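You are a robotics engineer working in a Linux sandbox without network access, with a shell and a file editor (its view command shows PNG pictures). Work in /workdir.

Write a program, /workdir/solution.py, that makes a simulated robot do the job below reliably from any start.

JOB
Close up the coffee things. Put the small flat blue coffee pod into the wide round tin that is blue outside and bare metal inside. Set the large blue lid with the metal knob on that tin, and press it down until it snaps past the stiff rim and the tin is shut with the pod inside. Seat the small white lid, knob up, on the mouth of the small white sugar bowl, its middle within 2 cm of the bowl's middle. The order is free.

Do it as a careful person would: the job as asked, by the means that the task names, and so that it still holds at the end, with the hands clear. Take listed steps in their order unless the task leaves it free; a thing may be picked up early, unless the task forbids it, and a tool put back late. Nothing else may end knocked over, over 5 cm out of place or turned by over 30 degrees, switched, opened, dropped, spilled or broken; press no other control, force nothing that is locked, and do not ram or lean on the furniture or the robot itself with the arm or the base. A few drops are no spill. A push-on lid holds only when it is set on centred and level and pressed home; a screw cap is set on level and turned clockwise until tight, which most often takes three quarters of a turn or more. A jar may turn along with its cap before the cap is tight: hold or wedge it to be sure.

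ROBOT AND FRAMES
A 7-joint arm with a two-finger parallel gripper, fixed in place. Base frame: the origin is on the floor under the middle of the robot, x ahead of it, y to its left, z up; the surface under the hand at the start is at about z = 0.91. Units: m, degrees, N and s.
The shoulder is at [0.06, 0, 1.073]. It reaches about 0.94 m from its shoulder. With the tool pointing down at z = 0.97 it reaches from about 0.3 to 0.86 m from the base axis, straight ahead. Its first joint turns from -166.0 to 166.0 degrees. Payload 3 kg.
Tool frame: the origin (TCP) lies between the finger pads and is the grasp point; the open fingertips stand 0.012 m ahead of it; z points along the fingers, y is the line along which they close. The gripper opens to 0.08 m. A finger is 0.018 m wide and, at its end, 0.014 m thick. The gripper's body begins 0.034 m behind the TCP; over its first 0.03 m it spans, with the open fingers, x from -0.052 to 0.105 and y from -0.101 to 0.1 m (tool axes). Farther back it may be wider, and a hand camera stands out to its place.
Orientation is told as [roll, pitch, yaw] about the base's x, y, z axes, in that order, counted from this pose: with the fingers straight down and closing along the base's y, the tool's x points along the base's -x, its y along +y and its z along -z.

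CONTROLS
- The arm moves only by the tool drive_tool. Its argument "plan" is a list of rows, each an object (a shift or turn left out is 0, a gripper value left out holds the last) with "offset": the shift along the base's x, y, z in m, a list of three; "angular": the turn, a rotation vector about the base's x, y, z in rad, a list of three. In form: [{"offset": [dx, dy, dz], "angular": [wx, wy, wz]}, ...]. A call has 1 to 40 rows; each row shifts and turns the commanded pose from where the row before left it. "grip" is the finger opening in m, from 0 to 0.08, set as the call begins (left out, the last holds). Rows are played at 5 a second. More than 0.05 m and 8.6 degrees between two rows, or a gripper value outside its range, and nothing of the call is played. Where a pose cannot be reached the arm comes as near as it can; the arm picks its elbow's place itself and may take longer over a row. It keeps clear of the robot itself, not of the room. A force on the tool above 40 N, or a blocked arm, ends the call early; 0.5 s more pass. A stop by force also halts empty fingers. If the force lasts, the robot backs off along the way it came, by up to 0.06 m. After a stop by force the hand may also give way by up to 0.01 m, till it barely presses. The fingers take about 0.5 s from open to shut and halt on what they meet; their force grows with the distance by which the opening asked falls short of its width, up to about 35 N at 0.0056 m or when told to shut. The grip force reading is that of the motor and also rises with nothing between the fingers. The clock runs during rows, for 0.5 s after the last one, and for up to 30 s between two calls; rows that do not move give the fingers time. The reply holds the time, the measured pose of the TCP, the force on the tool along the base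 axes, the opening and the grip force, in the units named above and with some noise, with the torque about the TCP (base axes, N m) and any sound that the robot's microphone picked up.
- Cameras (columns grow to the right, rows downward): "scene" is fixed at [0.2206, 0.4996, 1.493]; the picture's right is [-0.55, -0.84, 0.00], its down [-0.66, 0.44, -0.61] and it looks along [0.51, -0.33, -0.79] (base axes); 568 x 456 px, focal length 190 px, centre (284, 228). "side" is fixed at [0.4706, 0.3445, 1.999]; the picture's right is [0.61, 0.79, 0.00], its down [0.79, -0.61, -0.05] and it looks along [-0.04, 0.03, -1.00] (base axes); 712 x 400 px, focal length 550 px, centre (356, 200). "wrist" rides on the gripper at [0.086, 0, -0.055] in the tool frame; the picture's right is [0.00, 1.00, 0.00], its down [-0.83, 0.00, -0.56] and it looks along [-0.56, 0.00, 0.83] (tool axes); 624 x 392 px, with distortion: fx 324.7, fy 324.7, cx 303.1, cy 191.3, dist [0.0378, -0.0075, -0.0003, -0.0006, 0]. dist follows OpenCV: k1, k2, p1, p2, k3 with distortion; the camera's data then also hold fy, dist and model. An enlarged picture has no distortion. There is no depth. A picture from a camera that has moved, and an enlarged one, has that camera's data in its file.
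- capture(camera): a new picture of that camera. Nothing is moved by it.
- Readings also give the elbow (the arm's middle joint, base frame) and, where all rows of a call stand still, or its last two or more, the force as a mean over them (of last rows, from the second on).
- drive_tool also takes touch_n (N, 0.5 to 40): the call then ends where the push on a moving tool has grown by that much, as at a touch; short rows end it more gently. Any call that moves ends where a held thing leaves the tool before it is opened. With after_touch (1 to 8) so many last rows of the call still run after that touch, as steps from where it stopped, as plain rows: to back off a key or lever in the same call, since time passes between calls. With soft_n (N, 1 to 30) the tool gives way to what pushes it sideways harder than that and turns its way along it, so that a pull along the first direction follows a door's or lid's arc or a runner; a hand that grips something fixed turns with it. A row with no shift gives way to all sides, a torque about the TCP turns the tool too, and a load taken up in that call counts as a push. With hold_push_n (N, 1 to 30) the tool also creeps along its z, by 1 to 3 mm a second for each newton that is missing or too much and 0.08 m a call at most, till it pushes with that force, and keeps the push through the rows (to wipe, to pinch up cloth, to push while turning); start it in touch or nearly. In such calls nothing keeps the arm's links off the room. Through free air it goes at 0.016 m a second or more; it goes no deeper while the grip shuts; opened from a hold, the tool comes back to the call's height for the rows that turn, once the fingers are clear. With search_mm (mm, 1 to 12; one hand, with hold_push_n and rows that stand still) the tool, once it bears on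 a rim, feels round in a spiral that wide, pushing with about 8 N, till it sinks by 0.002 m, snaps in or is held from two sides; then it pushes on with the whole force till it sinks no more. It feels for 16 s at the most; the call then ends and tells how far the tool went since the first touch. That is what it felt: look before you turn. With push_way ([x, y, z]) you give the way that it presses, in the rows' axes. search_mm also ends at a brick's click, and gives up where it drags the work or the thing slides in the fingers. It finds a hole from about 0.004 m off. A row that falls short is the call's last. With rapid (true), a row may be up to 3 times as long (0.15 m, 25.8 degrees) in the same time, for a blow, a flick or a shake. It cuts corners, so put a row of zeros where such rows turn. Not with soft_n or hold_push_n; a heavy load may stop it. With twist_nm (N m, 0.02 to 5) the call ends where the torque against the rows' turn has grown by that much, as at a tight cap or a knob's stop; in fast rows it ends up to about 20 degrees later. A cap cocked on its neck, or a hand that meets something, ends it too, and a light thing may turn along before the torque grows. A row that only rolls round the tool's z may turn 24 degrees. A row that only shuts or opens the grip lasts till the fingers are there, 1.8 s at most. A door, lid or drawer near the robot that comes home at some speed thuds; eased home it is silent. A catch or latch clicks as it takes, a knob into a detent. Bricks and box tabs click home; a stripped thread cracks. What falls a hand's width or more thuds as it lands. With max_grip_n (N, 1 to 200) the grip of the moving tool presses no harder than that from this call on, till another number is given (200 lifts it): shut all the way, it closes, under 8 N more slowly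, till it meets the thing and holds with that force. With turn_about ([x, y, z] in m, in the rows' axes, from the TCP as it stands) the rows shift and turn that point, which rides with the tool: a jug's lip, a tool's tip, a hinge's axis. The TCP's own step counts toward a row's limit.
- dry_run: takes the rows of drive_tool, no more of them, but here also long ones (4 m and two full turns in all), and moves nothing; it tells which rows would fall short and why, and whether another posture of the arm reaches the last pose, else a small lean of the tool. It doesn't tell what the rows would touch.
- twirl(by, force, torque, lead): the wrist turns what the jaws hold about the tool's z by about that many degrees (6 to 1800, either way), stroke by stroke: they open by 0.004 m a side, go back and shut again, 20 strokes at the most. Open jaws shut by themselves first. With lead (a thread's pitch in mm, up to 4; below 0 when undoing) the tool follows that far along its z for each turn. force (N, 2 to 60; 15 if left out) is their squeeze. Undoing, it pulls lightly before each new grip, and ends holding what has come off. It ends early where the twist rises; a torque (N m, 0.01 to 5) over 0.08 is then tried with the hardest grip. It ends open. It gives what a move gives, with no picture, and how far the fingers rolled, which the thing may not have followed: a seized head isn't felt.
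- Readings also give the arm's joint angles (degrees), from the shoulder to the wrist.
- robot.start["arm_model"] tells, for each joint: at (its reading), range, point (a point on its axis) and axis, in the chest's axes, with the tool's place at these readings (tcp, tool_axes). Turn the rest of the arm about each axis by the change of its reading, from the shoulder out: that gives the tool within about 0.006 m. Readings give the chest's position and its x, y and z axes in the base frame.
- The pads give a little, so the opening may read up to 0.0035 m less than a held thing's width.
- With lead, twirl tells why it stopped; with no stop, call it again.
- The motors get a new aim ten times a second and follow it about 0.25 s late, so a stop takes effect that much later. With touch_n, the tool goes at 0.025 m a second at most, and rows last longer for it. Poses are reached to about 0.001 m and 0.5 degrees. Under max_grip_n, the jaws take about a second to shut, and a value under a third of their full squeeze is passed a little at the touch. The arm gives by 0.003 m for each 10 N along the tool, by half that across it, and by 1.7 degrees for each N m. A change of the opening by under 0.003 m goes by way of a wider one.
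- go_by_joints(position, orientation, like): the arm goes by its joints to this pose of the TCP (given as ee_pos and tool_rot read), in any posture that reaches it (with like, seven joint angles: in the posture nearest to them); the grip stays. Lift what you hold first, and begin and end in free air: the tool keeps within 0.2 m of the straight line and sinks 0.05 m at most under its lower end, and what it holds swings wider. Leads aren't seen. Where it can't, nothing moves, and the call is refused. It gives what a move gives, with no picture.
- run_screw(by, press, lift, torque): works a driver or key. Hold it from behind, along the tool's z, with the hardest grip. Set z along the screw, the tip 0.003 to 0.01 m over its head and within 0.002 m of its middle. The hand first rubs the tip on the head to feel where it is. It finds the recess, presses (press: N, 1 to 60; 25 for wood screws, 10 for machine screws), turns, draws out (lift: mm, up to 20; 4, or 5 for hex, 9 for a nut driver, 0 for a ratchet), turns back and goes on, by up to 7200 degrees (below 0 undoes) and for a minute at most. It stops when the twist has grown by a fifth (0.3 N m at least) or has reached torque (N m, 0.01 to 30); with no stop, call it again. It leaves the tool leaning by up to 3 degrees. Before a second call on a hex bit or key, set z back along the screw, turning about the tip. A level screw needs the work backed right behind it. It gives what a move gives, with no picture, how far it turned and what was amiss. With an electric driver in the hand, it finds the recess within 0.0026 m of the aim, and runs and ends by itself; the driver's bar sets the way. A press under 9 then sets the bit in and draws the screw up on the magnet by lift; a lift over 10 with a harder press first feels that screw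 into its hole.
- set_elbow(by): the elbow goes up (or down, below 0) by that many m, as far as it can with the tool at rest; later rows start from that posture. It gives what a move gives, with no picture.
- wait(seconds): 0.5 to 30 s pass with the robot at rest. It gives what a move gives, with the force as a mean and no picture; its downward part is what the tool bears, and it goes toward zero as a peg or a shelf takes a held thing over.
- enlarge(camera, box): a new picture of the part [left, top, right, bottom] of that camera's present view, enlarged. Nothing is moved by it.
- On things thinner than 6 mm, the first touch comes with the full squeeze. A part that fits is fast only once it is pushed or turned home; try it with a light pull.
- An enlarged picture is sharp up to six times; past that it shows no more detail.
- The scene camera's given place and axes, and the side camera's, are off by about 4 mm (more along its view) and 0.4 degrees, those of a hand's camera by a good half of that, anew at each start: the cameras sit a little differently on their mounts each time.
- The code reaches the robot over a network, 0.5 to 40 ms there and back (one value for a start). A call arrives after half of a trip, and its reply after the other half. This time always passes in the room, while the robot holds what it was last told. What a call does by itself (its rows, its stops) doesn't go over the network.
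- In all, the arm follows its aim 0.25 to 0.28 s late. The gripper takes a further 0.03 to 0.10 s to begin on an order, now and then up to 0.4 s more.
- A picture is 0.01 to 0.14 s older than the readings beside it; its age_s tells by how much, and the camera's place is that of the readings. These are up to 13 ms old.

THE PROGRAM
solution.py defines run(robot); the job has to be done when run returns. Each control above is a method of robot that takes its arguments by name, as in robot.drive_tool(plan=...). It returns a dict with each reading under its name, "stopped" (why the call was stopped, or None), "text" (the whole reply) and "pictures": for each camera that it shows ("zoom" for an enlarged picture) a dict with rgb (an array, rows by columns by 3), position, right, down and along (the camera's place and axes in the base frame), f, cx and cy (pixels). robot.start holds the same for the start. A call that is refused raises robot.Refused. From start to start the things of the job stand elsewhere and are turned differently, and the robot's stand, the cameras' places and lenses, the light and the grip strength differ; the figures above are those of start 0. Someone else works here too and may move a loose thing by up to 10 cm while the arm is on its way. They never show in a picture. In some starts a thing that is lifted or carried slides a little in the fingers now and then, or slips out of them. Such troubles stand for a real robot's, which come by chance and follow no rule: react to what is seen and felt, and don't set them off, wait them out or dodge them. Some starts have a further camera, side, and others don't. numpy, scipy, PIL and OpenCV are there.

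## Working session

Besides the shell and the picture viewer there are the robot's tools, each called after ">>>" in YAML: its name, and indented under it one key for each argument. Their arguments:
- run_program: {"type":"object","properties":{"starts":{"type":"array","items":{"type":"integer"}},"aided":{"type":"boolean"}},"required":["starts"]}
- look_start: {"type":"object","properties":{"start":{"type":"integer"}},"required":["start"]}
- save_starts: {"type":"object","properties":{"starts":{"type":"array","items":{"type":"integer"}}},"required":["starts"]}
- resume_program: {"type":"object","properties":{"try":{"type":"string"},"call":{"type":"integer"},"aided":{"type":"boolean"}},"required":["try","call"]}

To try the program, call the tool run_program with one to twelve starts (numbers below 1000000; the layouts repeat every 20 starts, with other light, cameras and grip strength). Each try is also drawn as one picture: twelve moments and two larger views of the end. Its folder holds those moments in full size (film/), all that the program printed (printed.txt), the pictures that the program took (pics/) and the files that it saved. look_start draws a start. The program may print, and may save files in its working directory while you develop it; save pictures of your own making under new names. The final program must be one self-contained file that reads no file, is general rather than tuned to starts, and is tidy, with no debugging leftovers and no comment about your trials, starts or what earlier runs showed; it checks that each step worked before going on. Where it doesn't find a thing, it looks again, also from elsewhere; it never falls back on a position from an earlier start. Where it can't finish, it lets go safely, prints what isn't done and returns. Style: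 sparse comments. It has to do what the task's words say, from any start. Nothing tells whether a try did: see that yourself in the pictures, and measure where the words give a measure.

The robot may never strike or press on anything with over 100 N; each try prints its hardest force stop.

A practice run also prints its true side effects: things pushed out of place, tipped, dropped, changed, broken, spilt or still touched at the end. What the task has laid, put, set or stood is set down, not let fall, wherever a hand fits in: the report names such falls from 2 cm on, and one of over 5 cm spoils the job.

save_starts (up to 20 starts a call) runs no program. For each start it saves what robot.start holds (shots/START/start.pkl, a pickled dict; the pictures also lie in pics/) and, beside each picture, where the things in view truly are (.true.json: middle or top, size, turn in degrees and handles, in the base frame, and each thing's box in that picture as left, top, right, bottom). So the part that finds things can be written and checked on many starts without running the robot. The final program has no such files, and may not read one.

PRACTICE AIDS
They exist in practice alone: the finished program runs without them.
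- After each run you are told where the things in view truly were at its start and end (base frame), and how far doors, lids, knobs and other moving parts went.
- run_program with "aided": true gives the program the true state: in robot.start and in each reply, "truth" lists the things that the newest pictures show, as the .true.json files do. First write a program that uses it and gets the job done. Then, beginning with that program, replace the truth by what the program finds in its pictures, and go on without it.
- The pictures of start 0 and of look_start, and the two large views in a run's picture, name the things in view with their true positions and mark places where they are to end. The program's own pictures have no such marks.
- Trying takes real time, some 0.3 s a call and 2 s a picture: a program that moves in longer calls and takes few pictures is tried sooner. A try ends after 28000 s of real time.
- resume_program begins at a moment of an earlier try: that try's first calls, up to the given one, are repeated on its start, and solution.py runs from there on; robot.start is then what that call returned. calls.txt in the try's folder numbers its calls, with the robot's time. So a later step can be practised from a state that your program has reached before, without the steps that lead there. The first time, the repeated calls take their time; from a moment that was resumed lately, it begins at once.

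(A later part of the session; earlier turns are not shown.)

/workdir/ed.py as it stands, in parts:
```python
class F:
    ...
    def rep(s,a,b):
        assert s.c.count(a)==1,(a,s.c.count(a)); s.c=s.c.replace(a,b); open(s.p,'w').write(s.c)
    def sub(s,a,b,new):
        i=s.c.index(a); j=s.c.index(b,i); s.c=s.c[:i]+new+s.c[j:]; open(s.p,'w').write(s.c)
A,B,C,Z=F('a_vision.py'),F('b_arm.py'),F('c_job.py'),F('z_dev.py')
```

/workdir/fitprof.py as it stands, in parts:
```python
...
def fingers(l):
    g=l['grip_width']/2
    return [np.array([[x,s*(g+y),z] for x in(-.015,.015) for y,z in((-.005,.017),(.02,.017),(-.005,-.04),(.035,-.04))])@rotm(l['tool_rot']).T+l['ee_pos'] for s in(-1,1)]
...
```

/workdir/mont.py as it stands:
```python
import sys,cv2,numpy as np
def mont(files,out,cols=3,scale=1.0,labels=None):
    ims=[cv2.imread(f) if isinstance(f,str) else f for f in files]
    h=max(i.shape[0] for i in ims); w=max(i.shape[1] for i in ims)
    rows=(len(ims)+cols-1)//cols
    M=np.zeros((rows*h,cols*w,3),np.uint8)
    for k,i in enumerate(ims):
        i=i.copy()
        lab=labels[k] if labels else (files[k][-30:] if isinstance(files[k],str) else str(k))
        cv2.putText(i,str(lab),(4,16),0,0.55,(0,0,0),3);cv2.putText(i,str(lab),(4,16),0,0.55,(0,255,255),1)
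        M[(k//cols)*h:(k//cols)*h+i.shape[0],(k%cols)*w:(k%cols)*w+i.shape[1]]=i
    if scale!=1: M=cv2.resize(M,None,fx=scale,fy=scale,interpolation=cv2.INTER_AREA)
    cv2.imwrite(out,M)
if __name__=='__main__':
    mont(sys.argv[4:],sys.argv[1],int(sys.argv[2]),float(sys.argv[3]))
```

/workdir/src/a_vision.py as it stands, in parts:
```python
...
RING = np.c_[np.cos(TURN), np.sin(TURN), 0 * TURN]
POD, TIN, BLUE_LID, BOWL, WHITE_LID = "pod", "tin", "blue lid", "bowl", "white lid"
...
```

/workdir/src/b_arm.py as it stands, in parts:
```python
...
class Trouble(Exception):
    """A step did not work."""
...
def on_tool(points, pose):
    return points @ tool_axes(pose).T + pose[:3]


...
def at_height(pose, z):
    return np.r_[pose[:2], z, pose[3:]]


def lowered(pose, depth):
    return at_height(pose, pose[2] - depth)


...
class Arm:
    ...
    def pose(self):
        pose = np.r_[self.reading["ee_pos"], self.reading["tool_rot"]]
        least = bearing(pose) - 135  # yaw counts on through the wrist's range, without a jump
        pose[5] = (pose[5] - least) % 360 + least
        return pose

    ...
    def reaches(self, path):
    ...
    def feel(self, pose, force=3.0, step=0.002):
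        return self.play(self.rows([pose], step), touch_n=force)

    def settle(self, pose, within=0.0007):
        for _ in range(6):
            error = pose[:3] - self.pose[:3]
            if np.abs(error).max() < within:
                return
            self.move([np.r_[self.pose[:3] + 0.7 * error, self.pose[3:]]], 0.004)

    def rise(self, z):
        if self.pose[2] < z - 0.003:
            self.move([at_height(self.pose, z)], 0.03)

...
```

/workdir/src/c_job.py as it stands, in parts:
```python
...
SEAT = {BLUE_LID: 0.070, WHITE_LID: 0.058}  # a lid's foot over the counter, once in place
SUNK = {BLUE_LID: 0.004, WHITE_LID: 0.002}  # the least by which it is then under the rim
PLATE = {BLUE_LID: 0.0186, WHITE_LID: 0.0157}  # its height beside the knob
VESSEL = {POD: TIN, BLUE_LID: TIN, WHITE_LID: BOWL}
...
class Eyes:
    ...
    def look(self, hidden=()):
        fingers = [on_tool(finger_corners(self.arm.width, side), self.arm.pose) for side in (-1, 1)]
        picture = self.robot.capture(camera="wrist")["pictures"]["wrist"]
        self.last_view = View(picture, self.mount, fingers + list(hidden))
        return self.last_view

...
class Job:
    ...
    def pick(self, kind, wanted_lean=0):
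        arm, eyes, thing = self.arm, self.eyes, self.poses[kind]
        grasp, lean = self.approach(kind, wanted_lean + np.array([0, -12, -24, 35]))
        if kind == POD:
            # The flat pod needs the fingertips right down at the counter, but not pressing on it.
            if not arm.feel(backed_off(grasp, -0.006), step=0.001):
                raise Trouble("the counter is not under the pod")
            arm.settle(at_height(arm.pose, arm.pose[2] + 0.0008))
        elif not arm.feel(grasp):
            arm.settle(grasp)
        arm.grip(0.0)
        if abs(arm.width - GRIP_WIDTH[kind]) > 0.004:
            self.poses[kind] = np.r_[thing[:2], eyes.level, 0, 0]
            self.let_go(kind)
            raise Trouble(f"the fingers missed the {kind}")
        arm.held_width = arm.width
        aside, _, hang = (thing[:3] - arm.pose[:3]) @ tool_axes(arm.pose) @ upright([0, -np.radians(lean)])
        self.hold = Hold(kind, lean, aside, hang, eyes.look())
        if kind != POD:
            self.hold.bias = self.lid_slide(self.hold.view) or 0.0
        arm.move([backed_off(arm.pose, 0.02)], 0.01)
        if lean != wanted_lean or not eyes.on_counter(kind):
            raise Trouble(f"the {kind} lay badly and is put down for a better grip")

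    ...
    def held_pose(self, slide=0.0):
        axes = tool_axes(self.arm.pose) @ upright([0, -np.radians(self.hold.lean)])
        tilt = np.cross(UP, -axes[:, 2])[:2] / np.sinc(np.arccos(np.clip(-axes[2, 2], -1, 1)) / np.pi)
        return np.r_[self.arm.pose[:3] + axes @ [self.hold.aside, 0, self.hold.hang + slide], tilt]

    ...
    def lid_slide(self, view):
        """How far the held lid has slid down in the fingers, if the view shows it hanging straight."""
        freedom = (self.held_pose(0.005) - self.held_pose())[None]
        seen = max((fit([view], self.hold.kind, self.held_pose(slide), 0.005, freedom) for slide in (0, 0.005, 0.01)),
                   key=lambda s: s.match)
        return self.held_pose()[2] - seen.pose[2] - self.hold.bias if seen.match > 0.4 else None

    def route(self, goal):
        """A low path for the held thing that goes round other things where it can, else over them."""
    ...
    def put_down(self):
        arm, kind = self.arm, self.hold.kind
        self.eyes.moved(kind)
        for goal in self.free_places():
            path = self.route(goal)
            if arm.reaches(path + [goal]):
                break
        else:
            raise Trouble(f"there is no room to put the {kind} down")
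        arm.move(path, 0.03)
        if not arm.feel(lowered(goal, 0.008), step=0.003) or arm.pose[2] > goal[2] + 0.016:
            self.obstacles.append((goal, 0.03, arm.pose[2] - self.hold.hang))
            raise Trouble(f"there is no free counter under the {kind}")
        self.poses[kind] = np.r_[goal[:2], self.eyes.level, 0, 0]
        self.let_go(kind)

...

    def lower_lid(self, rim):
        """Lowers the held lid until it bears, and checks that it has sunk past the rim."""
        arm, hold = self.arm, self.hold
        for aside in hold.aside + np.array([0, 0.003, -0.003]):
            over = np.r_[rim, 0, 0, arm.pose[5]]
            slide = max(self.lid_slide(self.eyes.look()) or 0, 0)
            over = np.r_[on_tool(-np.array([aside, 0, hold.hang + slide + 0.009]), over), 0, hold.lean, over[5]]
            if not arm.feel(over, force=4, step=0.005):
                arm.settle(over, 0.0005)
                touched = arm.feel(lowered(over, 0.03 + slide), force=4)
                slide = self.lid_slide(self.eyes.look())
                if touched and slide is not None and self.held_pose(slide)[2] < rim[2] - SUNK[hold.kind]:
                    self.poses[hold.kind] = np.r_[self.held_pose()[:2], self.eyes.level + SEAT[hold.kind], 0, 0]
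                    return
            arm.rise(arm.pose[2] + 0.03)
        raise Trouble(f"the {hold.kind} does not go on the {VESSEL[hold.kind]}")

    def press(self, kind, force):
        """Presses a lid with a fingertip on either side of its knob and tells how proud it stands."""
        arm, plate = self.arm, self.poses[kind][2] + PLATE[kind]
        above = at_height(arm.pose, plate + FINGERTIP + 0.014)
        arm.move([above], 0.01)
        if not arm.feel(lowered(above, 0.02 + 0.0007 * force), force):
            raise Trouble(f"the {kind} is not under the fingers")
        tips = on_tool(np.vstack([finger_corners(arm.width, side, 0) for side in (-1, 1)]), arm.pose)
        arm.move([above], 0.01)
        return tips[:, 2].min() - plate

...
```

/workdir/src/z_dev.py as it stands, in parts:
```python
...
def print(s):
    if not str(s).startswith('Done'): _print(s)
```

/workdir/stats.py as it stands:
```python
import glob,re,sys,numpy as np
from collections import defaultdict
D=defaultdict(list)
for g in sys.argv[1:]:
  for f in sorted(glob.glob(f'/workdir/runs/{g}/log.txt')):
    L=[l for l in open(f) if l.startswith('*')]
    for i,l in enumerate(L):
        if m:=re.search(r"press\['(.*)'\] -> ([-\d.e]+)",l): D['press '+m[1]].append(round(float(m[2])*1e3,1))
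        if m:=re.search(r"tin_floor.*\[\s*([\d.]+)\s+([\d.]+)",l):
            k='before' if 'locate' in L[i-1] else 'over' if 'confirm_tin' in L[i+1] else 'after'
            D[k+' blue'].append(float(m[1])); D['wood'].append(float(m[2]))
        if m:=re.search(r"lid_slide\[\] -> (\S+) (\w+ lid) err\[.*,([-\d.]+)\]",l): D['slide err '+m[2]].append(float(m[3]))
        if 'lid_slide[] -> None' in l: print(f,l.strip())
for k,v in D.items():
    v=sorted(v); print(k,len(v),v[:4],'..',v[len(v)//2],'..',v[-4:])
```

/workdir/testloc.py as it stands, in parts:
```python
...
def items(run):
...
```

>>> run_program:
  starts: [50,51,52,53,55]
  aided: true

```text
start 50: the program ran to its end; ended at 126 s after 132 calls; force stops 0; side effects: none; picture: runs/021_start50/film.png
truly, at the start (base frame, m): decaf pod middle [0.207, 0.496, 0.915], turned 47.0 degrees; biscuit tin middle [0.439, 0.595, 0.952], turned -130.0 degrees; sugar bowl lid middle [0.373, 0.12, 0.928], turned 138.0 degrees; sugar bowl middle [0.245, 0.245, 0.942], turned -46.0 degrees
truly, at the end (base frame, m): decaf pod middle [0.402, 0.623, 0.919], turned 12.0 degrees; biscuit tin middle [0.438, 0.594, 0.952], turned -130.0 degrees; sugar bowl lid middle [0.244, 0.245, 0.986], turned 166.0 degrees; sugar bowl middle [0.245, 0.245, 0.942], turned -46.0 degrees; lid middle [0.438, 0.595, 0.997], turned -117.0 degrees
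truly, parts that move: tap lever turns from 0 (shut) to 40 (open) degrees: -0 at the start, -0 to -0 on the way, -0 at the end; tap spout turns from 0 (shut) to 60 (open) degrees: 0 at the start, 0 to 0 on the way, 0 at the end; spray bottle trigger turns from 0 (shut) to 20 (open) degrees: -0 at the start, -0 to -0 on the way, -0 at the end

start 51: the program ran to its end; ended at 143 s after 147 calls; force stops 0; side effects: none; picture: runs/021_start51/film.png
truly, at the start (base frame, m): decaf pod middle [0.171, 0.471, 0.915], turned -9.0 degrees; biscuit tin middle [0.437, 0.578, 0.952], turned -160.0 degrees; sugar bowl lid middle [0.43, 0.171, 0.928], turned 158.0 degrees; sugar bowl middle [0.31, 0.377, 0.942], turned -152.0 degrees
truly, at the end (base frame, m): decaf pod middle [0.401, 0.609, 0.919], turned -67.0 degrees; biscuit tin middle [0.437, 0.579, 0.952], turned -160.0 degrees; sugar bowl lid middle [0.311, 0.377, 0.986], turned -174.0 degrees; sugar bowl middle [0.31, 0.377, 0.942], turned -152.0 degrees; lid middle [0.437, 0.579, 0.998], turned -114.0 degrees
truly, parts that move: tap lever turns from 0 (shut) to 40 (open) degrees: -0 at the start, -0 to -0 on the way, -0 at the end
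Setback: it slipped out of the fingers
Freeing the hand: stopped in row 3: the held thing left the tool; the commanded pose is now the measured one

start 52: the program ran to its end; ended at 127 s after 125 calls; force stops 0; side effects: none; picture: runs/021_start52/film.png
truly, at the start (base frame, m): decaf pod middle [0.425, 0.393, 0.915], turned -17.0 degrees; biscuit tin middle [0.423, 0.674, 0.952], turned 31.0 degrees; sugar bowl lid middle [0.44, 0.202, 0.928], turned -117.0 degrees; sugar bowl middle [0.304, 0.304, 0.942], turned 4.0 degrees
truly, at the end (base frame, m): decaf pod middle [0.385, 0.699, 0.919], turned -64.0 degrees; biscuit tin middle [0.423, 0.673, 0.952], turned 31.0 degrees; sugar bowl lid middle [0.305, 0.304, 0.986], turned -97.0 degrees; sugar bowl middle [0.304, 0.304, 0.942], turned 4.0 degrees; lid middle [0.424, 0.674, 0.997], turned -110.0 degrees
truly, parts that move: tap spout turns from 0 (shut) to 60 (open) degrees: 0 at the start, 0 to 0 on the way, 0 at the end; tap lever turns from 0 (shut) to 40 (open) degrees: -0 at the start, -0 to -0 on the way, -0 at the end; spray bottle trigger turns from 0 (shut) to 20 (open) degrees: -0 at the start, -0 to -0 on the way, -0 at the end

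start 53: the program ran to its end; ended at 199 s after 196 calls; force stops 0; side effects: none; picture: runs/021_start53/film.png
truly, at the start (base frame, m): decaf pod middle [0.247, 0.346, 0.915], turned 161.0 degrees; biscuit tin middle [0.426, 0.612, 0.952], turned -43.0 degrees; sugar bowl lid middle [0.394, 0.322, 0.928], turned 17.0 degrees; sugar bowl middle [0.173, 0.431, 0.942], turned -103.0 degrees; lid middle [0.607, 0.296, 0.927], turned -135.0 degrees
truly, at the end (base frame, m): decaf pod middle [0.388, 0.638, 0.919], turned 72.0 degrees; biscuit tin middle [0.426, 0.611, 0.952], turned -43.0 degrees; sugar bowl lid middle [0.172, 0.433, 0.986], turned 131.0 degrees; sugar bowl middle [0.173, 0.432, 0.942], turned -103.0 degrees; lid middle [0.426, 0.611, 0.997], turned -106.0 degrees; tap spout middle [0.182, 0.91, 1.182], turned to 0.0 degrees (shut 0.0, open 60.0)
truly, parts that move: tap spout turns from 0 (shut) to 60 (open) degrees: 0 at the start, 0 to 0 on the way, 0 at the end; tap lever turns from 0 (shut) to 40 (open) degrees: -0 at the start, -0 to -0 on the way, -0 at the end; spray bottle trigger turns from 0 (shut) to 20 (open) degrees: -0 at the start, -0 to -0 on the way, -0 at the end
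Setback: the white lid is not where it should be
Setback: the white lid does not go on the bowl

start 55: the program ran to its end; ended at 128 s after 127 calls; force stops 0; side effects: none; picture: runs/021_start55/film.png
truly, at the start (base frame, m): decaf pod middle [0.368, 0.145, 0.915], turned -25.0 degrees; biscuit tin middle [0.816, 0.153, 0.952], turned 121.0 degrees; sugar bowl lid middle [0.452, -0.02, 0.928], turned 141.0 degrees; sugar bowl middle [0.576, -0.067, 0.942], turned -99.0 degrees; sponge middle [0.66, -0.39, 0.926]
truly, at the end (base frame, m): decaf pod middle [0.809, 0.203, 0.919], turned -58.0 degrees; biscuit tin middle [0.816, 0.153, 0.952], turned 121.0 degrees; sugar bowl lid middle [0.576, -0.067, 0.986], turned 137.0 degrees; sugar bowl middle [0.576, -0.067, 0.942], turned -99.0 degrees; lid middle [0.816, 0.153, 0.998], turned -157.0 degrees; sponge middle [0.66, -0.39, 0.926]; spray bottle middle [1.06, -0.15, 1.161], turned -90.0 degrees
truly, parts that move: spray bottle trigger turns from 0 (shut) to 20 (open) degrees: -0 at the start, -0 to -0 on the way, -0 at the end; tap spout turns from 0 (shut) to 60 (open) degrees: 0 at the start, 0 to 0 on the way, 0 at the end; tap lever turns from 0 (shut) to 40 (open) degrees: -0 at the start, -0 to -0 on the way, -0 at the end
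```

```bash
cd /workdir && python3 stats.py '02[01]*'; grep -n -B42 "lower_lid.*does not go" runs/021_start53/log.txt | cut -c1-150
```

```text
/workdir/runs/020_start44/log.txt * t229.4 lid_slide[] -> None
/workdir/runs/020_start44/log.txt * t234.4 lid_slide[] -> None
/workdir/runs/020_start44/log.txt * t238.7 lid_slide[] -> None
/workdir/runs/020_start44/log.txt * t239.7 lid_slide[] -> None
/workdir/runs/020_start48/log.txt * t116.6 lid_slide[] -> None
/workdir/runs/021_start53/log.txt * t185.1 lid_slide[] -> None
before blue 18 [0.0, 0.0, 0.0, 0.0] .. 0.0 .. [0.0, 0.0, 0.0, 0.0]
wood 40 [0.0, 0.0, 0.0, 0.0] .. 0.0 .. [0.0, 0.0, 0.0, 0.0]
over blue 11 [0.0, 0.0, 0.0, 0.0] .. 0.0 .. [0.0, 0.0, 0.0, 0.0]
after blue 11 [6.08, 7.21, 7.98, 8.87] .. 10.19 .. [10.34, 10.79, 11.04, 12.49]
slide err blue lid 35 [-1.0, -0.9, -0.8, -0.8] .. -0.1 .. [0.7, 0.7, 0.8, 1.6]
press blue lid 11 [0.2, 0.2, 0.3, 0.3] .. 0.9 .. [1.3, 1.6, 1.8, 2.2]
slide err white lid 60 [-4.1, -4.0, -3.9, -3.7] .. -0.6 .. [0.8, 0.8, 1.1, 1.7]
press white lid 12 [-0.5, -0.3, -0.2, -0.1] .. 0.1 .. [0.3, 0.4, 0.6, 5.6]
137-  122 drive n1  t124.4 [0.3639,0.4063,0.9481] [0.1,-11.8,48.3] F0.6 g0.0399 J[70,0,-17,143,-2,25,7] 
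138-  123 drive n1  t125.1 [0.3628,0.4063,0.9467] [0.1,-11.8,48.3] F0.9 g0.0399 J[70,0,-17,143,-2,25,7] 
139-  124 drive n1  t125.8 [0.3628,0.4062,0.9481] [0.1,-11.8,48.3] F-0.3 g0.0399 J[70,0,-17,143,-2,25,7] 
140-  125 enlarge 
141-  126 capture 
142-* t125.8 confirm['white lid'] -> None 
143-  127 drive n3 {'touch_n': 3.0} t127.0 [0.3644,0.4076,0.9433] [-0.4,-12.1,48.3] F0.1 g0.0399 J[70,1,-17,143,-3,24,8] 
144-  128 drive n3 {'grip': 0.0} t128.3 [0.3643,0.4074,0.9433] [-0.1,-12.5,48.3] F-0.07 g0.0188 J[70,1,-17,143,-2,24,7] 
145-  129 capture 
146-* t128.3 lid_slide[] -> -0.0005 white lid err[0.1,0.1,0.7] tilt 0.5/0
147-  130 drive n2  t129.2 [0.3615,0.4056,0.9628] [-0.1,-12.5,48.3] F0.2 g0.0188 J[70,-3,-16,143,-4,27,8] 
148-* t129.2 pick['white lid'] -> None 
149-  132 drive n12  t132.2 [0.1727,0.4317,1.0293] [0.0,-11.9,67.7] F-0.7 g0.0188 J[82,-20,-6,150,-6,38,12] 
150-  133 capture 
151-* t132.2 confirm['bowl'] -> None 
152-  134 capture 
153-* t132.2 lid_slide[] -> -0.0006 white lid err[0.5,0.2,0.8] tilt 0.1/1
154-  135 drive n3 {'touch_n': 4} t133.3 [0.1733,0.4311,1.0175] [0.0,-11.9,67.7] F-0.7 g0.0188 J[82,-19,-6,151,-6,36,12] 
155-  136 drive n1  t134.1 [0.1738,0.4318,1.0171] [0.0,-11.9,67.7] F-0.2 g0.0188 J[82,-18,-6,151,-6,36,12] 
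156-  137 drive n15 {'touch_n': 4} t136.2 [0.1749,0.4321,1.0079] [0.0,-11.9,67.7] F0.2 g0.0188 J[81,-17,-6,151,-6,34,12] {'stopped in row 8': "the for
157-  138 capture 
158-* t136.2 lid_slide[] -> -0.0006 white lid err[-0.3,0.6,0.3] tilt 0.1/1
159-  139 drive n2  t137.1 [0.1746,0.4312,1.037] [0.0,-11.8,67.7] F-1.4 g0.0188 J[81,-20,-6,149,-6,40,12] 
160-  140 capture 
161-* t137.1 lid_slide[] -> 0.0007 white lid err[0.4,0.7,-0.8] tilt 0.2/1
162-  141 drive n4 {'touch_n': 4} t138.5 [0.1744,0.4351,1.0182] [0.0,-11.9,67.7] F-0.3 g0.0188 J[81,-18,-5,150,-6,36,12] 
163-  142 drive n16 {'touch_n': 4} t140.7 [0.1744,0.4353,1.0079] [0.2,-12.5,68.0] F1.1 g0.0188 J[81,-17,-5,151,-5,34,12] {'stopped in row 9': "the for
164-  143 capture 
165-* t140.7 lid_slide[] -> -0.0004 white lid err[0.2,-0.0,0.1] tilt 0.5/0
166-  144 drive n2  t141.6 [0.1747,0.4352,1.0365] [0.0,-12.1,68.0] F0.3 g0.0188 J[80,-20,-5,149,-5,39,11] 
167-  145 capture 
168-* t141.6 lid_slide[] -> -0.0002 white lid err[0.5,0.8,0.5] tilt 0.1/0
169-  146 drive n5 {'touch_n': 4} t143.2 [0.1721,0.4299,1.0182] [0.0,-12.1,68.0] F-0.6 g0.0188 J[80,-19,-5,151,-5,36,12] 
170-  147 drive n1  t143.9 [0.172,0.4288,1.0181] [0.0,-12.1,68.0] F-1.0 g0.0188 J[80,-19,-5,151,-5,36,12] 
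171-  148 drive n1  t144.6 [0.172,0.4288,1.0181] [0.0,-12.1,68.0] F-1.0 g0.0188 J[80,-19,-5,151,-5,36,12] 
172-  149 drive n1  t145.3 [0.1732,0.4295,1.017] [0.0,-12.1,68.0] F-0.7 g0.0188 J[80,-19,-5,151,-5,36,11] 
173-  150 drive n1  t146.1 [0.1722,0.4299,1.0168] [0.0,-12.1,68.1] F-0.9 g0.0188 J[80,-19,-5,151,-5,36,12] 
174-  151 drive n1  t146.8 [0.172,0.4288,1.0174] [0.0,-12.1,68.0] F-0.9 g0.0188 J[80,-19,-5,151,-5,36,11] 
175-  152 drive n16 {'touch_n': 4} t148.6 [0.1722,0.4301,1.0076] [0.1,-12.0,68.0] F-0.2 g0.0188 J[80,-18,-4,152,-5,34,11] {'stopped in row 6': "the fo
176-  153 capture 
177-* t148.6 lid_slide[] -> -0.0003 white lid err[-0.0,0.6,-0.2] tilt 0.1/1
178-  154 drive n2  t149.5 [0.1722,0.4289,1.0389] [0.0,-12.1,68.0] F0.3 g0.0188 J[80,-21,-4,150,-5,40,11] 
179:* t149.5 lower_lid[] TROUBLE the white lid does not go on the bowl
```

```bash
cd /workdir && awk '/t22[0-9]\.|t23[0-9]\.|t24[0-9]\./' runs/020_start44/log.txt | cut -c1-200; echo; grep -n -A12 -B8 "t116.6 lid_slide" runs/020_start48/log.txt | cut -c1-170; echo; grep -n -A12 -B6 "t185.1 lid_slide" runs/021_start53/log.txt | cut -c1-170; cat pics_at.py
```

```text
  231 drive n7 {'grip': 0.08} t220.2 [0.5211,0.4522,1.1267] [0.2,15.2,40.9] F-0.3 g0.0798 J[38,29,8,68,-2,99,5] 
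  234 drive n3 {'grip': 0.08} t221.6 [0.5677,0.416,1.128] [0.0,14.7,36.2] F0.7 g0.0798 J[35,31,6,64,-2,100,4] 
* t221.6 locate['blue lid'] -> [0.5566,0.4069,0.9101,0.0,0.0] err[0.6,-1.1,0.1] tilt 0.0/0
  237 drive n4 {'grip': 0.041} t223.0 [0.5569,0.4066,1.012] [-0.2,0.1,36.2] F-0.8 g0.041 J[34,19,6,101,-3,60,5] 
* t223.0 confirm['blue lid'] -> None 
  239 drive n13 {'touch_n': 5} t226.2 [0.5567,0.4065,0.9471] [-0.2,0.1,36.2] F0.5 g0.041 J[34,24,6,105,-4,52,5] 
* t226.2 confirm['blue lid'] -> None 
  243 drive n3 {'touch_n': 3.0} t227.4 [0.5564,0.4067,0.9413] [0.3,0.0,36.2] F0.3 g0.041 J[33,24,6,105,-3,51,5] 
  244 drive n1  t228.1 [0.5565,0.4067,0.9415] [0.3,0.0,36.2] F-0.3 g0.041 J[33,24,6,105,-3,51,5] 
  245 drive n3 {'grip': 0.0} t229.4 [0.5565,0.4067,0.9415] [0.3,0.0,36.2] F0.05 g0.0197 J[33,24,6,105,-3,51,5] 
* t229.4 lid_slide[] -> None 
  247 drive n3  t230.6 [0.5561,0.4069,0.9623] [0.3,0.0,36.2] F-0.8 g0.0197 J[33,22,7,104,-3,53,5] 
* t230.6 pick['blue lid'] -> None 
  249 drive n16  t234.4 [0.3334,0.5762,1.0486] [-0.2,0.0,59.7] F-1.3 g0.0197 J[50,17,16,100,-5,64,8] 
* t234.4 lid_slide[] -> None 
  251 drive n3 {'touch_n': 4} t235.5 [0.3324,0.5758,1.0354] [-0.2,0.0,59.6] F-1.1 g0.0197 J[50,18,16,101,-6,62,9] 
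  252 drive n15 {'touch_n': 4} t238.7 [0.3325,0.5763,1.0137] [0.3,-0.2,59.9] F0.5 g0.0197 J[50,19,16,103,-6,59,8] {'stopped in row 13': "the force on the tool changed by as much as was asked; the comm
* t238.7 lid_slide[] -> None 
  254 drive n2  t239.7 [0.3324,0.5757,1.0429] [0.3,-0.1,59.8] F-2.2 g0.0197 J[50,17,16,101,-5,63,8] 
* t239.7 lid_slide[] -> None 
  256 drive n2 {'touch_n': 4} t240.6 [0.3339,0.578,1.0356] [0.3,-0.2,59.9] F-1.9 g0.0197 J[50,18,16,101,-5,62,8] 
  257 drive n16 {'touch_n': 4} t244.0 [0.3337,0.5781,1.0137] [-0.3,-0.1,59.9] F1.6 g0.0197 J[50,19,16,102,-6,59,9] {'stopped in row 14': "the force on the tool changed by as much as was asked; the com
* t244.0 lid_slide[] -> 0.0003 blue lid err[-0.1,0.2,0.0] tilt 0.3/0
* t244.0 lower_lid[] -> None 
  259 drive n5 {'touch_n': 15} t245.4 [0.3339,0.5783,1.0117] [-0.3,-0.4,59.8] F-0.9 g0.0197 J[50,19,16,102,-7,59,9] {'stopped in row 4': "the force on the tool changed by as much as was asked; the com
  260 drive n3 {'grip': 0.041} t246.7 [0.334,0.5785,1.0117] [0.0,0.0,59.8] F-0.25 g0.0405 J[50,20,16,102,-6,59,9] {'heard': 'snap'}
* t246.7 let_go['blue lid'] -> None [([0.334,0.579,0.997],0),([0.334,0.579,0.952],0)]
  261 drive n2  t247.6 [0.334,0.5784,1.0256] [0.0,0.0,59.8] F0.2 g0.0405 J[50,19,16,101,-6,61,9] 

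128-  116 drive n3 {'touch_n': 3.0} t109.2 [0.5581,0.3162,0.9418] [0.1,0.0,30.0] F-0.3 g0.0407 J[54,17,-22,117,9,47,-4] 
129-  117 drive n3 {'grip': 0.0} t111.3 [0.5581,0.3163,0.9418] [0.1,0.0,30.0] F0.05 g0.0204 J[54,17,-22,117,9,47,-4] 
130-  118 capture 
131-* t111.3 lid_slide[] -> -0.0004 blue lid err[-0.1,0.2,0.2] tilt 0.1/0
132-  119 drive n3  t112.5 [0.5575,0.315,0.9618] [0.1,0.0,30.0] F-1.3 g0.0204 J[54,15,-22,117,8,49,-3] 
133-* t112.5 pick['blue lid'] -> None 
134-  121 drive n18  t116.6 [0.357,0.6034,1.0478] [-0.1,0.4,59.8] F-1.4 g0.0204 J[70,23,-8,90,3,67,2] 
135-  122 capture 
136:* t116.6 lid_slide[] -> None 
137-  123 drive n3 {'touch_n': 4} t117.8 [0.3592,0.6029,1.037] [0.2,-0.3,59.7] F-0.9 g0.0204 J[70,24,-8,92,4,65,2] 
138-  124 drive n1  t118.5 [0.3585,0.6022,1.0365] [0.2,-0.3,59.7] F-1.2 g0.0204 J[70,23,-8,92,4,65,2] 
139-  125 drive n1  t119.2 [0.3581,0.6018,1.0358] [0.2,-0.3,59.8] F-1.4 g0.0204 J[70,23,-8,92,4,65,2] 
140-  126 drive n1  t120.0 [0.3583,0.6017,1.0355] [0.2,-0.2,59.7] F-1.9 g0.0204 J[70,23,-8,92,4,65,2] 
141-  127 drive n1  t120.7 [0.3583,0.6017,1.0355] [0.2,-0.2,59.7] F-1.6 g0.0204 J[70,23,-8,92,4,65,2] 
142-  128 drive n1  t121.4 [0.3581,0.6029,1.0352] [0.2,-0.2,59.8] F-1.5 g0.0204 J[70,24,-8,92,4,65,2] 
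143-  129 drive n1  t122.2 [0.3583,0.6027,1.0362] [0.2,-0.2,59.7] F-2.0 g0.0204 J[70,24,-8,92,4,65,2] 
144-  130 drive n16 {'touch_n': 4} t125.6 [0.3576,0.6033,1.0141] [0.0,-0.2,59.7] F0.4 g0.0204 J[70,25,-7,93,4,62,2] {'stopped in row 15': "the force on the tool changed b
145-  131 capture 
146-* t125.6 lid_slide[] -> 0.0011 blue lid err[0.5,0.2,-0.9] tilt 0.2/0
147-* t125.6 lower_lid[] -> None 
148-  132 drive n5 {'touch_n': 15} t126.8 [0.3578,0.6027,1.0129] [0.0,-0.2,59.7] F-0.3 g0.0204 J[70,25,-7,94,3,62,2] {'heard': 'snap','stopped in row 3': "the force on th

211-  181 drive n3  t183.0 [0.2968,0.4264,0.9625] [0.0,-11.6,145.3] F-0.6 g0.0188 J[75,-1,-17,138,16,44,-99] 
212-* t183.0 pick['white lid'] -> None 
213-  183 drive n8  t185.1 [0.1719,0.4313,1.0297] [0.1,-12.2,158.4] F-1.3 g0.0188 J[85,-15,-13,142,11,53,-93] 
214-  184 capture 
215-* t185.1 confirm['bowl'] -> None 
216-  185 capture 
217:* t185.1 lid_slide[] -> None 
218-  186 drive n3 {'touch_n': 4} t186.2 [0.1744,0.4311,1.0174] [0.1,-12.2,158.3] F-0.7 g0.0188 J[85,-14,-13,143,12,51,-94] 
219-  187 drive n1  t187.0 [0.173,0.4318,1.0174] [0.1,-12.2,158.3] F0.1 g0.0188 J[85,-14,-13,143,12,51,-94] 
220-  188 drive n16 {'touch_n': 4} t189.7 [0.1727,0.4324,1.001] [0.0,-11.7,158.4] F0.5 g0.0188 J[85,-12,-13,144,12,48,-94] {'stopped in row 11': "the force on the tool ch
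221-  189 capture 
222-* t189.7 lid_slide[] -> 0.0016 white lid err[1.0,-0.7,-1.4] tilt 0.3/0
223-* t189.7 lower_lid[] -> None 
224-  190 drive n3 {'grip': 0.04} t191.0 [0.1727,0.4324,1.001] [0.0,-11.7,158.4] F0.06 g0.0399 J[85,-12,-13,144,12,48,-94] 
225-* t191.0 let_go['white lid'] -> None [([0.172,0.433,0.986],0),([0.173,0.432,0.942],0)]
226-  191 drive n1  t191.7 [0.1725,0.4319,1.0092] [0.1,-11.7,158.3] F0.1 g0.0399 J[85,-13,-13,143,12,49,-94] 
227-  192 drive n11 {'touch_n': 3} t194.0 [0.1727,0.4324,0.997] [0.1,-11.7,158.4] F0.5 g0.0399 J[85,-12,-13,144,12,48,-94] {'stopped in row 9': "the force on the tool cha
228-  193 drive n2  t194.9 [0.1729,0.4323,1.0097] [0.0,-11.7,158.3] F0.9 g0.0399 J[84,-13,-12,143,12,49,-94] 
229-* t194.9 press['white lid'] -> -0.0005 
import sys,re,glob,os,json
import numpy as np
from PIL import Image
def pics(run):
    """(call number, time, file) of each captured picture"""
    calls=[l.split() for l in open(run+'/calls.txt') if re.search('capture|enlarge',l)]
    fs=sorted(f for f in glob.glob(run+'/pics/*.png') if not os.path.basename(f).startswith('000'))
    return [(int(c[0]),float(c[1]),f) for c,f in zip(calls,fs)]
def load(f):
    d=json.load(open(f[:-4]+'.json')); d['rgb']=np.array(Image.open(f).convert('RGB')); return d
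if __name__=='__main__':
    run=sys.argv[1]
    for n,t,f in pics(run):
        if len(sys.argv)<3 or any(abs(t-float(x))<0.16 for x in sys.argv[2:]): print(f)
```

```bash
cd /workdir && F=$(python3 pics_at.py runs/020_start44 229.4 234.4 238.7 244.0); echo $F; python3 mont.py /tmp/m.png 2 1 $F
```

```text
runs/020_start44/pics/275_wrist.png runs/020_start44/pics/280_wrist.png runs/020_start44/pics/283_wrist.png runs/020_start44/pics/288_wrist.png
```

View /tmp/m.png

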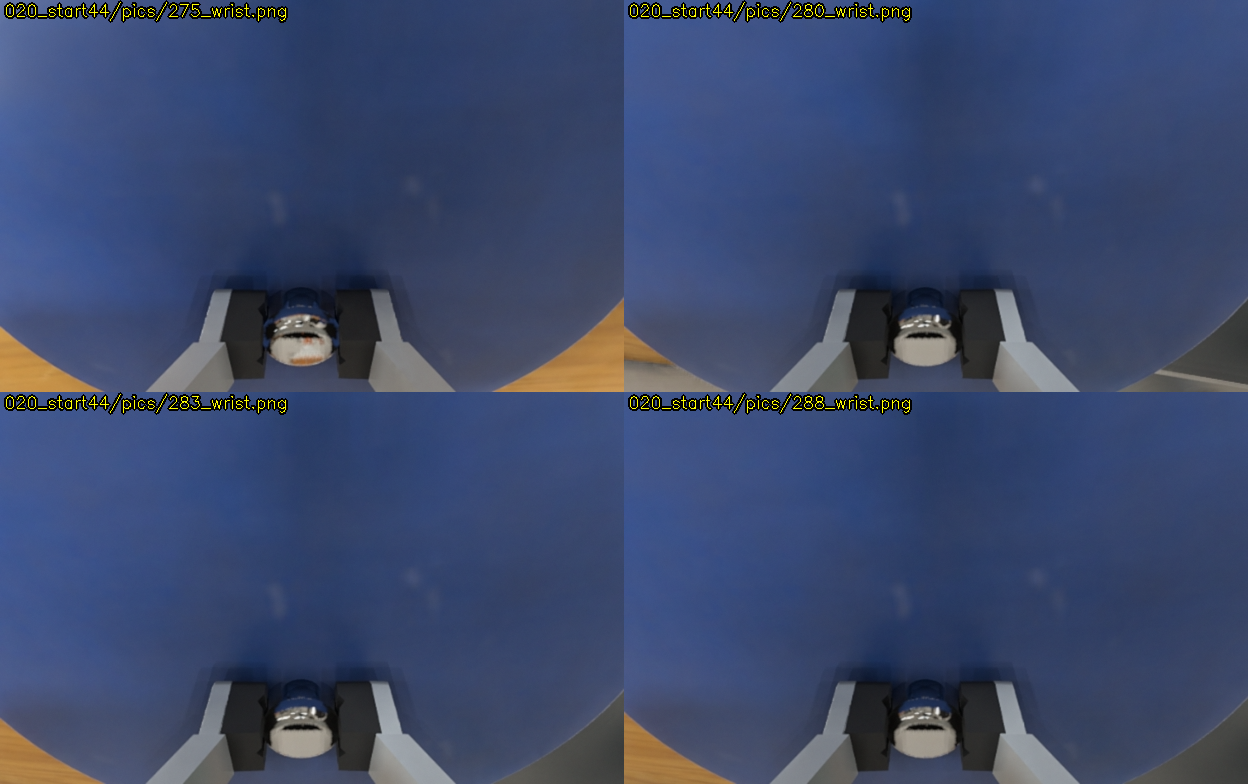

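```bash
cd /workdir && cat > sunk.py <<'E'
import glob,re,sys,numpy as np
out={}
for f in sorted(glob.glob('runs/'+sys.argv[1]+'/log.txt')):
    L=open(f).read().split('\n')
    kind=None
    for i,l in enumerate(L):
        m=re.search(r"pick\['(.*?)'\] -> None",l)
        if m: kind=m.group(1)
        if "{'touch_n': 4}" in l and i+2<len(L) and 'lid_slide' in L[i+2]:
            z=float(re.search(r't[\d.]+ \[[^,]*,[^,]*,([\d.]+)\]',l).group(1))
            s=re.search(r'-> (\S+)',L[i+2]).group(1)
            ok='lower_lid[] -> None' in L[i+3]
            good=ok and any('check_lid' in x for x in L[i+3:i+22])
            out.setdefault((kind,ok,good),[]).append((round((z-(0.032 if kind=='blue lid' else 0.0315)-(0.995 if kind=='blue lid' else 0.975))*1e3,1), None if s=='None' else round(float(s)*1e3,1)))
for k,v in out.items():
    v=sorted(v,key=lambda p:p[0]-(p[1] or 0)); print(k,len(v),v if len(v)<16 else (v[:5],v[-8:]))
E
python3 sunk.py '0[12][0-9]*' 
```

```text
('blue lid', True, True) 25 ([(-11.5, 4.5), (-9.2, 4.9), (-12.9, 1.1), (-9.7, 4.2), (-13.4, 0.3)], [(-12.4, -0.0), (-12.0, 0.4), (-12.3, -0.0), (-9.7, 2.6), (-11.7, 0.5), (-12.2, -0.0), (-11.9, 0.2), (-12.4, -0.5)])
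('white lid', True, True) 27 ([(-6.5, 4.1), (-6.9, 3.3), (-6.7, 3.1), (-6.2, 3.0), (-4.3, 4.3)], [(-6.8, 0.2), (-4.6, 2.2), (-7.1, -0.3), (-5.9, 0.8), (-4.4, 2.1), (-6.6, -0.5), (-5.5, 0.4), (-5.4, -0.9)])
('blue lid', False, False) 4 [(-13.3, None), (-4.0, None), (-3.4, None), (1.7, 4.6)]
('white lid', False, False) 5 [(0.5, 2.2), (-0.1, 0.4), (1.1, -0.3), (1.4, -0.4), (1.4, -0.6)]
('white lid', True, False) 2 [(-0.3, 2.1), (0.2, 2.1)]
```

```bash
cd /workdir && python3 - <<'E'
from ed import *
C.rep("SUNK = {BLUE_LID: 0.004, WHITE_LID: 0.002}","SUNK = {BLUE_LID: 0.008, WHITE_LID: 0.0035}")
C.rep("self.hold.bias = self.lid_slide(self.hold.view) or 0.0","self.hold.bias = self.lid_slide(self.hold.view)")
C.rep('''"""How far the held lid has slid down in the fingers, if the view shows it hanging straight."""''','''"""How far the view shows the held lid to have slid down in the fingers."""''')
C.rep("if seen.match > 0.4 else None\n\n    def route","if seen.match > 0.4 else 0.0\n\n    def route")
C.sub("    def lower_lid(self, rim):","    def press(self, kind, force):",'''    def lower_lid(self, rim):
        """Lowers the held lid until it bears; if it has not sunk past the rim, again a little to one side."""
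        arm, hold = self.arm, self.hold
        for shift in np.vstack([np.zeros(3), 0.0025 * RING[[0, 36, 12, 48, 24, 60]]]):
            over = np.r_[rim, 0, 0, arm.pose[5]]
            slide = max(self.lid_slide(self.eyes.look()), 0)
            over = np.r_[on_tool(shift - [hold.aside, 0, hold.hang + slide + 0.009], over), 0, hold.lean, over[5]]
            if not arm.feel(over, force=4, step=0.005):
                arm.settle(over, 0.0005)
                if not arm.feel(lowered(over, 0.03 + slide), force=4):
                    break
                foot = self.held_pose(max(self.lid_slide(self.eyes.look()), 0))
                if foot[2] < rim[2] - SUNK[hold.kind]:
                    self.poses[hold.kind] = np.r_[foot[:2], self.eyes.level + SEAT[hold.kind], 0, 0]
                    return
            arm.rise(arm.pose[2] + 0.02)
        arm.rise(rim[2] + hold.hang + 0.022)
        raise Trouble(f"the {hold.kind} does not go on the {VESSEL[hold.kind]}")

''')
C.rep("""            path = self.route(goal)
            if arm.reaches(path + [goal]):""","""            path = [at_height(pose, max(pose[2], arm.pose[2])) for pose in self.route(goal)]
            if arm.reaches(path + [goal]):""")
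C.rep("if not arm.feel(lowered(goal, 0.008), step=0.003) or","if not arm.feel(lowered(goal, 0.008), step=0.004) or")
E
cat ed.py; cat testdet.py; grep -n -A22 "def lower_lid" src/c_job.py | tail -8
```

```text
class F:
    def __init__(s,p): s.p='/workdir/src/'+p; s.c=open(s.p).read()
    def rep(s,a,b):
        assert s.c.count(a)==1,(a,s.c.count(a)); s.c=s.c.replace(a,b); open(s.p,'w').write(s.c)
    def sub(s,a,b,new):
        i=s.c.index(a); j=s.c.index(b,i); s.c=s.c[:i]+new+s.c[j:]; open(s.p,'w').write(s.c)
A,B,C,Z=F('a_vision.py'),F('b_arm.py'),F('c_job.py'),F('z_dev.py')
import pickle,glob,json,sys,time,os
exec(open('src/a_vision.py').read())
N={'decaf pod':'pod','biscuit tin':'tin','lid':'blue lid','sugar bowl':'bowl','sugar bowl lid':'white lid'}
from collections import defaultdict
miss=defaultdict(list);wrong=defaultdict(list);err=defaultdict(list);t0=time.time();n=0
for s in sorted(map(int,os.listdir('shots'))):
    d=pickle.load(open(f'shots/{s}/start.pkl','rb'));T={}
    for f in glob.glob(f'shots/{s}/pics/*.true.json'):
        for t in json.load(open(f))['things']:
            if t['name'] in N: T[N[t['name']]]=np.array(t['centre'][:2])
    for c in ('scene','side'):
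        if c not in d['pictures']: print(s,'no',c);continue
        v=View(d['pictures'][c]);n+=1
        for k in OUTLINE:
            r=detect(v,k,0.91,(0.06,0),0.9)
            if r is None: miss[c,k].append(s)
            elif k in T:
                e=np.linalg.norm(r.pose[:2]-T[k])
                if e>0.04: wrong[c,k].append((s,r.pose[:2].round(2).tolist(),round(float(r.match),2)))
                else: err[c,k].append((e,r.match))
for key in sorted(err): e=np.array(err[key]);print(key,'err',np.median(e[:,0]).round(3),e[:,0].max().round(3),'match',np.percentile(e[:,1],[0,10,50]).round(2),'miss',miss[key],'wrong',wrong[key])
print((time.time()-t0)/n)
517-            arm.rise(arm.pose[2] + 0.02)
518-        arm.rise(rim[2] + hold.hang + 0.022)
519-        raise Trouble(f"the {hold.kind} does not go on the {VESSEL[hold.kind]}")
520-
521-    def press(self, kind, force):
522-        """Presses a lid with a fingertip on either side of its knob and tells how proud it stands."""
523-        arm, plate = self.arm, self.poses[kind][2] + PLATE[kind]
524-        above = at_height(arm.pose, plate + FINGERTIP + 0.014)
```

>>> save_starts:
  starts: [1000,1001,1002,1003,1004,1005,1006,1007,1008,1009,1010,1011,1012,1013,1014,1015,1016,1017,1018,1019]

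```text
shots/1000: start.pkl, pics/000_scene.true.json, pics/000_wrist.true.json, pics/000_side.true.json
shots/1001: start.pkl, pics/000_scene.true.json, pics/000_wrist.true.json, pics/000_side.true.json
shots/1002: start.pkl, pics/000_scene.true.json, pics/000_wrist.true.json, pics/000_side.true.json
shots/1003: start.pkl, pics/000_scene.true.json, pics/000_wrist.true.json, pics/000_side.true.json
shots/1004: start.pkl, pics/000_scene.true.json, pics/000_wrist.true.json, pics/000_side.true.json
shots/1005: start.pkl, pics/000_scene.true.json, pics/000_wrist.true.json, pics/000_side.true.json
shots/1006: start.pkl, pics/000_scene.true.json, pics/000_wrist.true.json, pics/000_side.true.json
shots/1007: start.pkl, pics/000_scene.true.json, pics/000_wrist.true.json, pics/000_side.true.json
shots/1008: start.pkl, pics/000_scene.true.json, pics/000_wrist.true.json, pics/000_side.true.json
shots/1009: start.pkl, pics/000_scene.true.json, pics/000_wrist.true.json, pics/000_side.true.json
shots/1010: start.pkl, pics/000_scene.true.json, pics/000_wrist.true.json, pics/000_side.true.json
shots/1011: start.pkl, pics/000_scene.true.json, pics/000_wrist.true.json, pics/000_side.true.json
shots/1012: start.pkl, pics/000_scene.true.json, pics/000_wrist.true.json, pics/000_side.true.json
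shots/1013: start.pkl, pics/000_scene.true.json, pics/000_wrist.true.json, pics/000_side.true.json
shots/1014: start.pkl, pics/000_scene.true.json, pics/000_wrist.true.json, pics/000_side.true.json
shots/1015: start.pkl, pics/000_scene.true.json, pics/000_wrist.true.json, pics/000_side.true.json
shots/1016: start.pkl, pics/000_scene.true.json, pics/000_wrist.true.json, pics/000_side.true.json
shots/1017: start.pkl, pics/000_scene.true.json, pics/000_wrist.true.json, pics/000_side.true.json
shots/1018: start.pkl, pics/000_scene.true.json, pics/000_wrist.true.json, pics/000_side.true.json
shots/1019: start.pkl, pics/000_scene.true.json, pics/000_wrist.true.json, pics/000_side.true.json
```

>>> save_starts:
  starts: [1020,1021,1022,1023,1024,1025,1026,1027,1028,1029,1030,1031,1032,1033,1034,1035,1036,1037,1038,1039]

```text
shots/1020: start.pkl, pics/000_scene.true.json, pics/000_wrist.true.json, pics/000_side.true.json
shots/1021: start.pkl, pics/000_scene.true.json, pics/000_wrist.true.json, pics/000_side.true.json
shots/1022: start.pkl, pics/000_scene.true.json, pics/000_wrist.true.json, pics/000_side.true.json
shots/1023: start.pkl, pics/000_scene.true.json, pics/000_wrist.true.json, pics/000_side.true.json
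shots/1024: start.pkl, pics/000_scene.true.json, pics/000_wrist.true.json, pics/000_side.true.json
shots/1025: start.pkl, pics/000_scene.true.json, pics/000_wrist.true.json, pics/000_side.true.json
shots/1026: start.pkl, pics/000_scene.true.json, pics/000_wrist.true.json, pics/000_side.true.json
shots/1027: start.pkl, pics/000_scene.true.json, pics/000_wrist.true.json, pics/000_side.true.json
shots/1028: start.pkl, pics/000_scene.true.json, pics/000_wrist.true.json, pics/000_side.true.json
shots/1029: start.pkl, pics/000_scene.true.json, pics/000_wrist.true.json, pics/000_side.true.json
shots/1030: start.pkl, pics/000_scene.true.json, pics/000_wrist.true.json, pics/000_side.true.json
shots/1031: start.pkl, pics/000_scene.true.json, pics/000_wrist.true.json, pics/000_side.true.json
shots/1032: start.pkl, pics/000_scene.true.json, pics/000_wrist.true.json, pics/000_side.true.json
shots/1033: start.pkl, pics/000_scene.true.json, pics/000_wrist.true.json, pics/000_side.true.json
shots/1034: start.pkl, pics/000_scene.true.json, pics/000_wrist.true.json, pics/000_side.true.json
shots/1035: start.pkl, pics/000_scene.true.json, pics/000_wrist.true.json, pics/000_side.true.json
shots/1036: start.pkl, pics/000_scene.true.json, pics/000_wrist.true.json, pics/000_side.true.json
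shots/1037: start.pkl, pics/000_scene.true.json, pics/000_wrist.true.json, pics/000_side.true.json
shots/1038: start.pkl, pics/000_scene.true.json, pics/000_wrist.true.json, pics/000_side.true.json
shots/1039: start.pkl, pics/000_scene.true.json, pics/000_wrist.true.json, pics/000_side.true.json
```

>>> save_starts:
  starts: [1040,1041,1042,1043,1044,1045,1046,1047,1048,1049,1050,1051,1052,1053,1054,1055,1056,1057,1058,1059]

```text
shots/1040: start.pkl, pics/000_scene.true.json, pics/000_wrist.true.json, pics/000_side.true.json
shots/1041: start.pkl, pics/000_scene.true.json, pics/000_wrist.true.json, pics/000_side.true.json
shots/1042: start.pkl, pics/000_scene.true.json, pics/000_wrist.true.json, pics/000_side.true.json
shots/1043: start.pkl, pics/000_scene.true.json, pics/000_wrist.true.json, pics/000_side.true.json
shots/1044: start.pkl, pics/000_scene.true.json, pics/000_wrist.true.json, pics/000_side.true.json
shots/1045: start.pkl, pics/000_scene.true.json, pics/000_wrist.true.json, pics/000_side.true.json
shots/1046: start.pkl, pics/000_scene.true.json, pics/000_wrist.true.json, pics/000_side.true.json
shots/1047: start.pkl, pics/000_scene.true.json, pics/000_wrist.true.json, pics/000_side.true.json
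shots/1048: start.pkl, pics/000_scene.true.json, pics/000_wrist.true.json, pics/000_side.true.json
shots/1049: start.pkl, pics/000_scene.true.json, pics/000_wrist.true.json, pics/000_side.true.json
shots/1050: start.pkl, pics/000_scene.true.json, pics/000_wrist.true.json, pics/000_side.true.json
shots/1051: start.pkl, pics/000_scene.true.json, pics/000_wrist.true.json, pics/000_side.true.json
shots/1052: start.pkl, pics/000_scene.true.json, pics/000_wrist.true.json, pics/000_side.true.json
shots/1053: start.pkl, pics/000_scene.true.json, pics/000_wrist.true.json, pics/000_side.true.json
shots/1054: start.pkl, pics/000_scene.true.json, pics/000_wrist.true.json, pics/000_side.true.json
shots/1055: start.pkl, pics/000_scene.true.json, pics/000_wrist.true.json, pics/000_side.true.json
shots/1056: start.pkl, pics/000_scene.true.json, pics/000_wrist.true.json, pics/000_side.true.json
shots/1057: start.pkl, pics/000_scene.true.json, pics/000_wrist.true.json, pics/000_side.true.json
shots/1058: start.pkl, pics/000_scene.true.json, pics/000_wrist.true.json, pics/000_side.true.json
shots/1059: start.pkl, pics/000_scene.true.json, pics/000_wrist.true.json, pics/000_side.true.json
```

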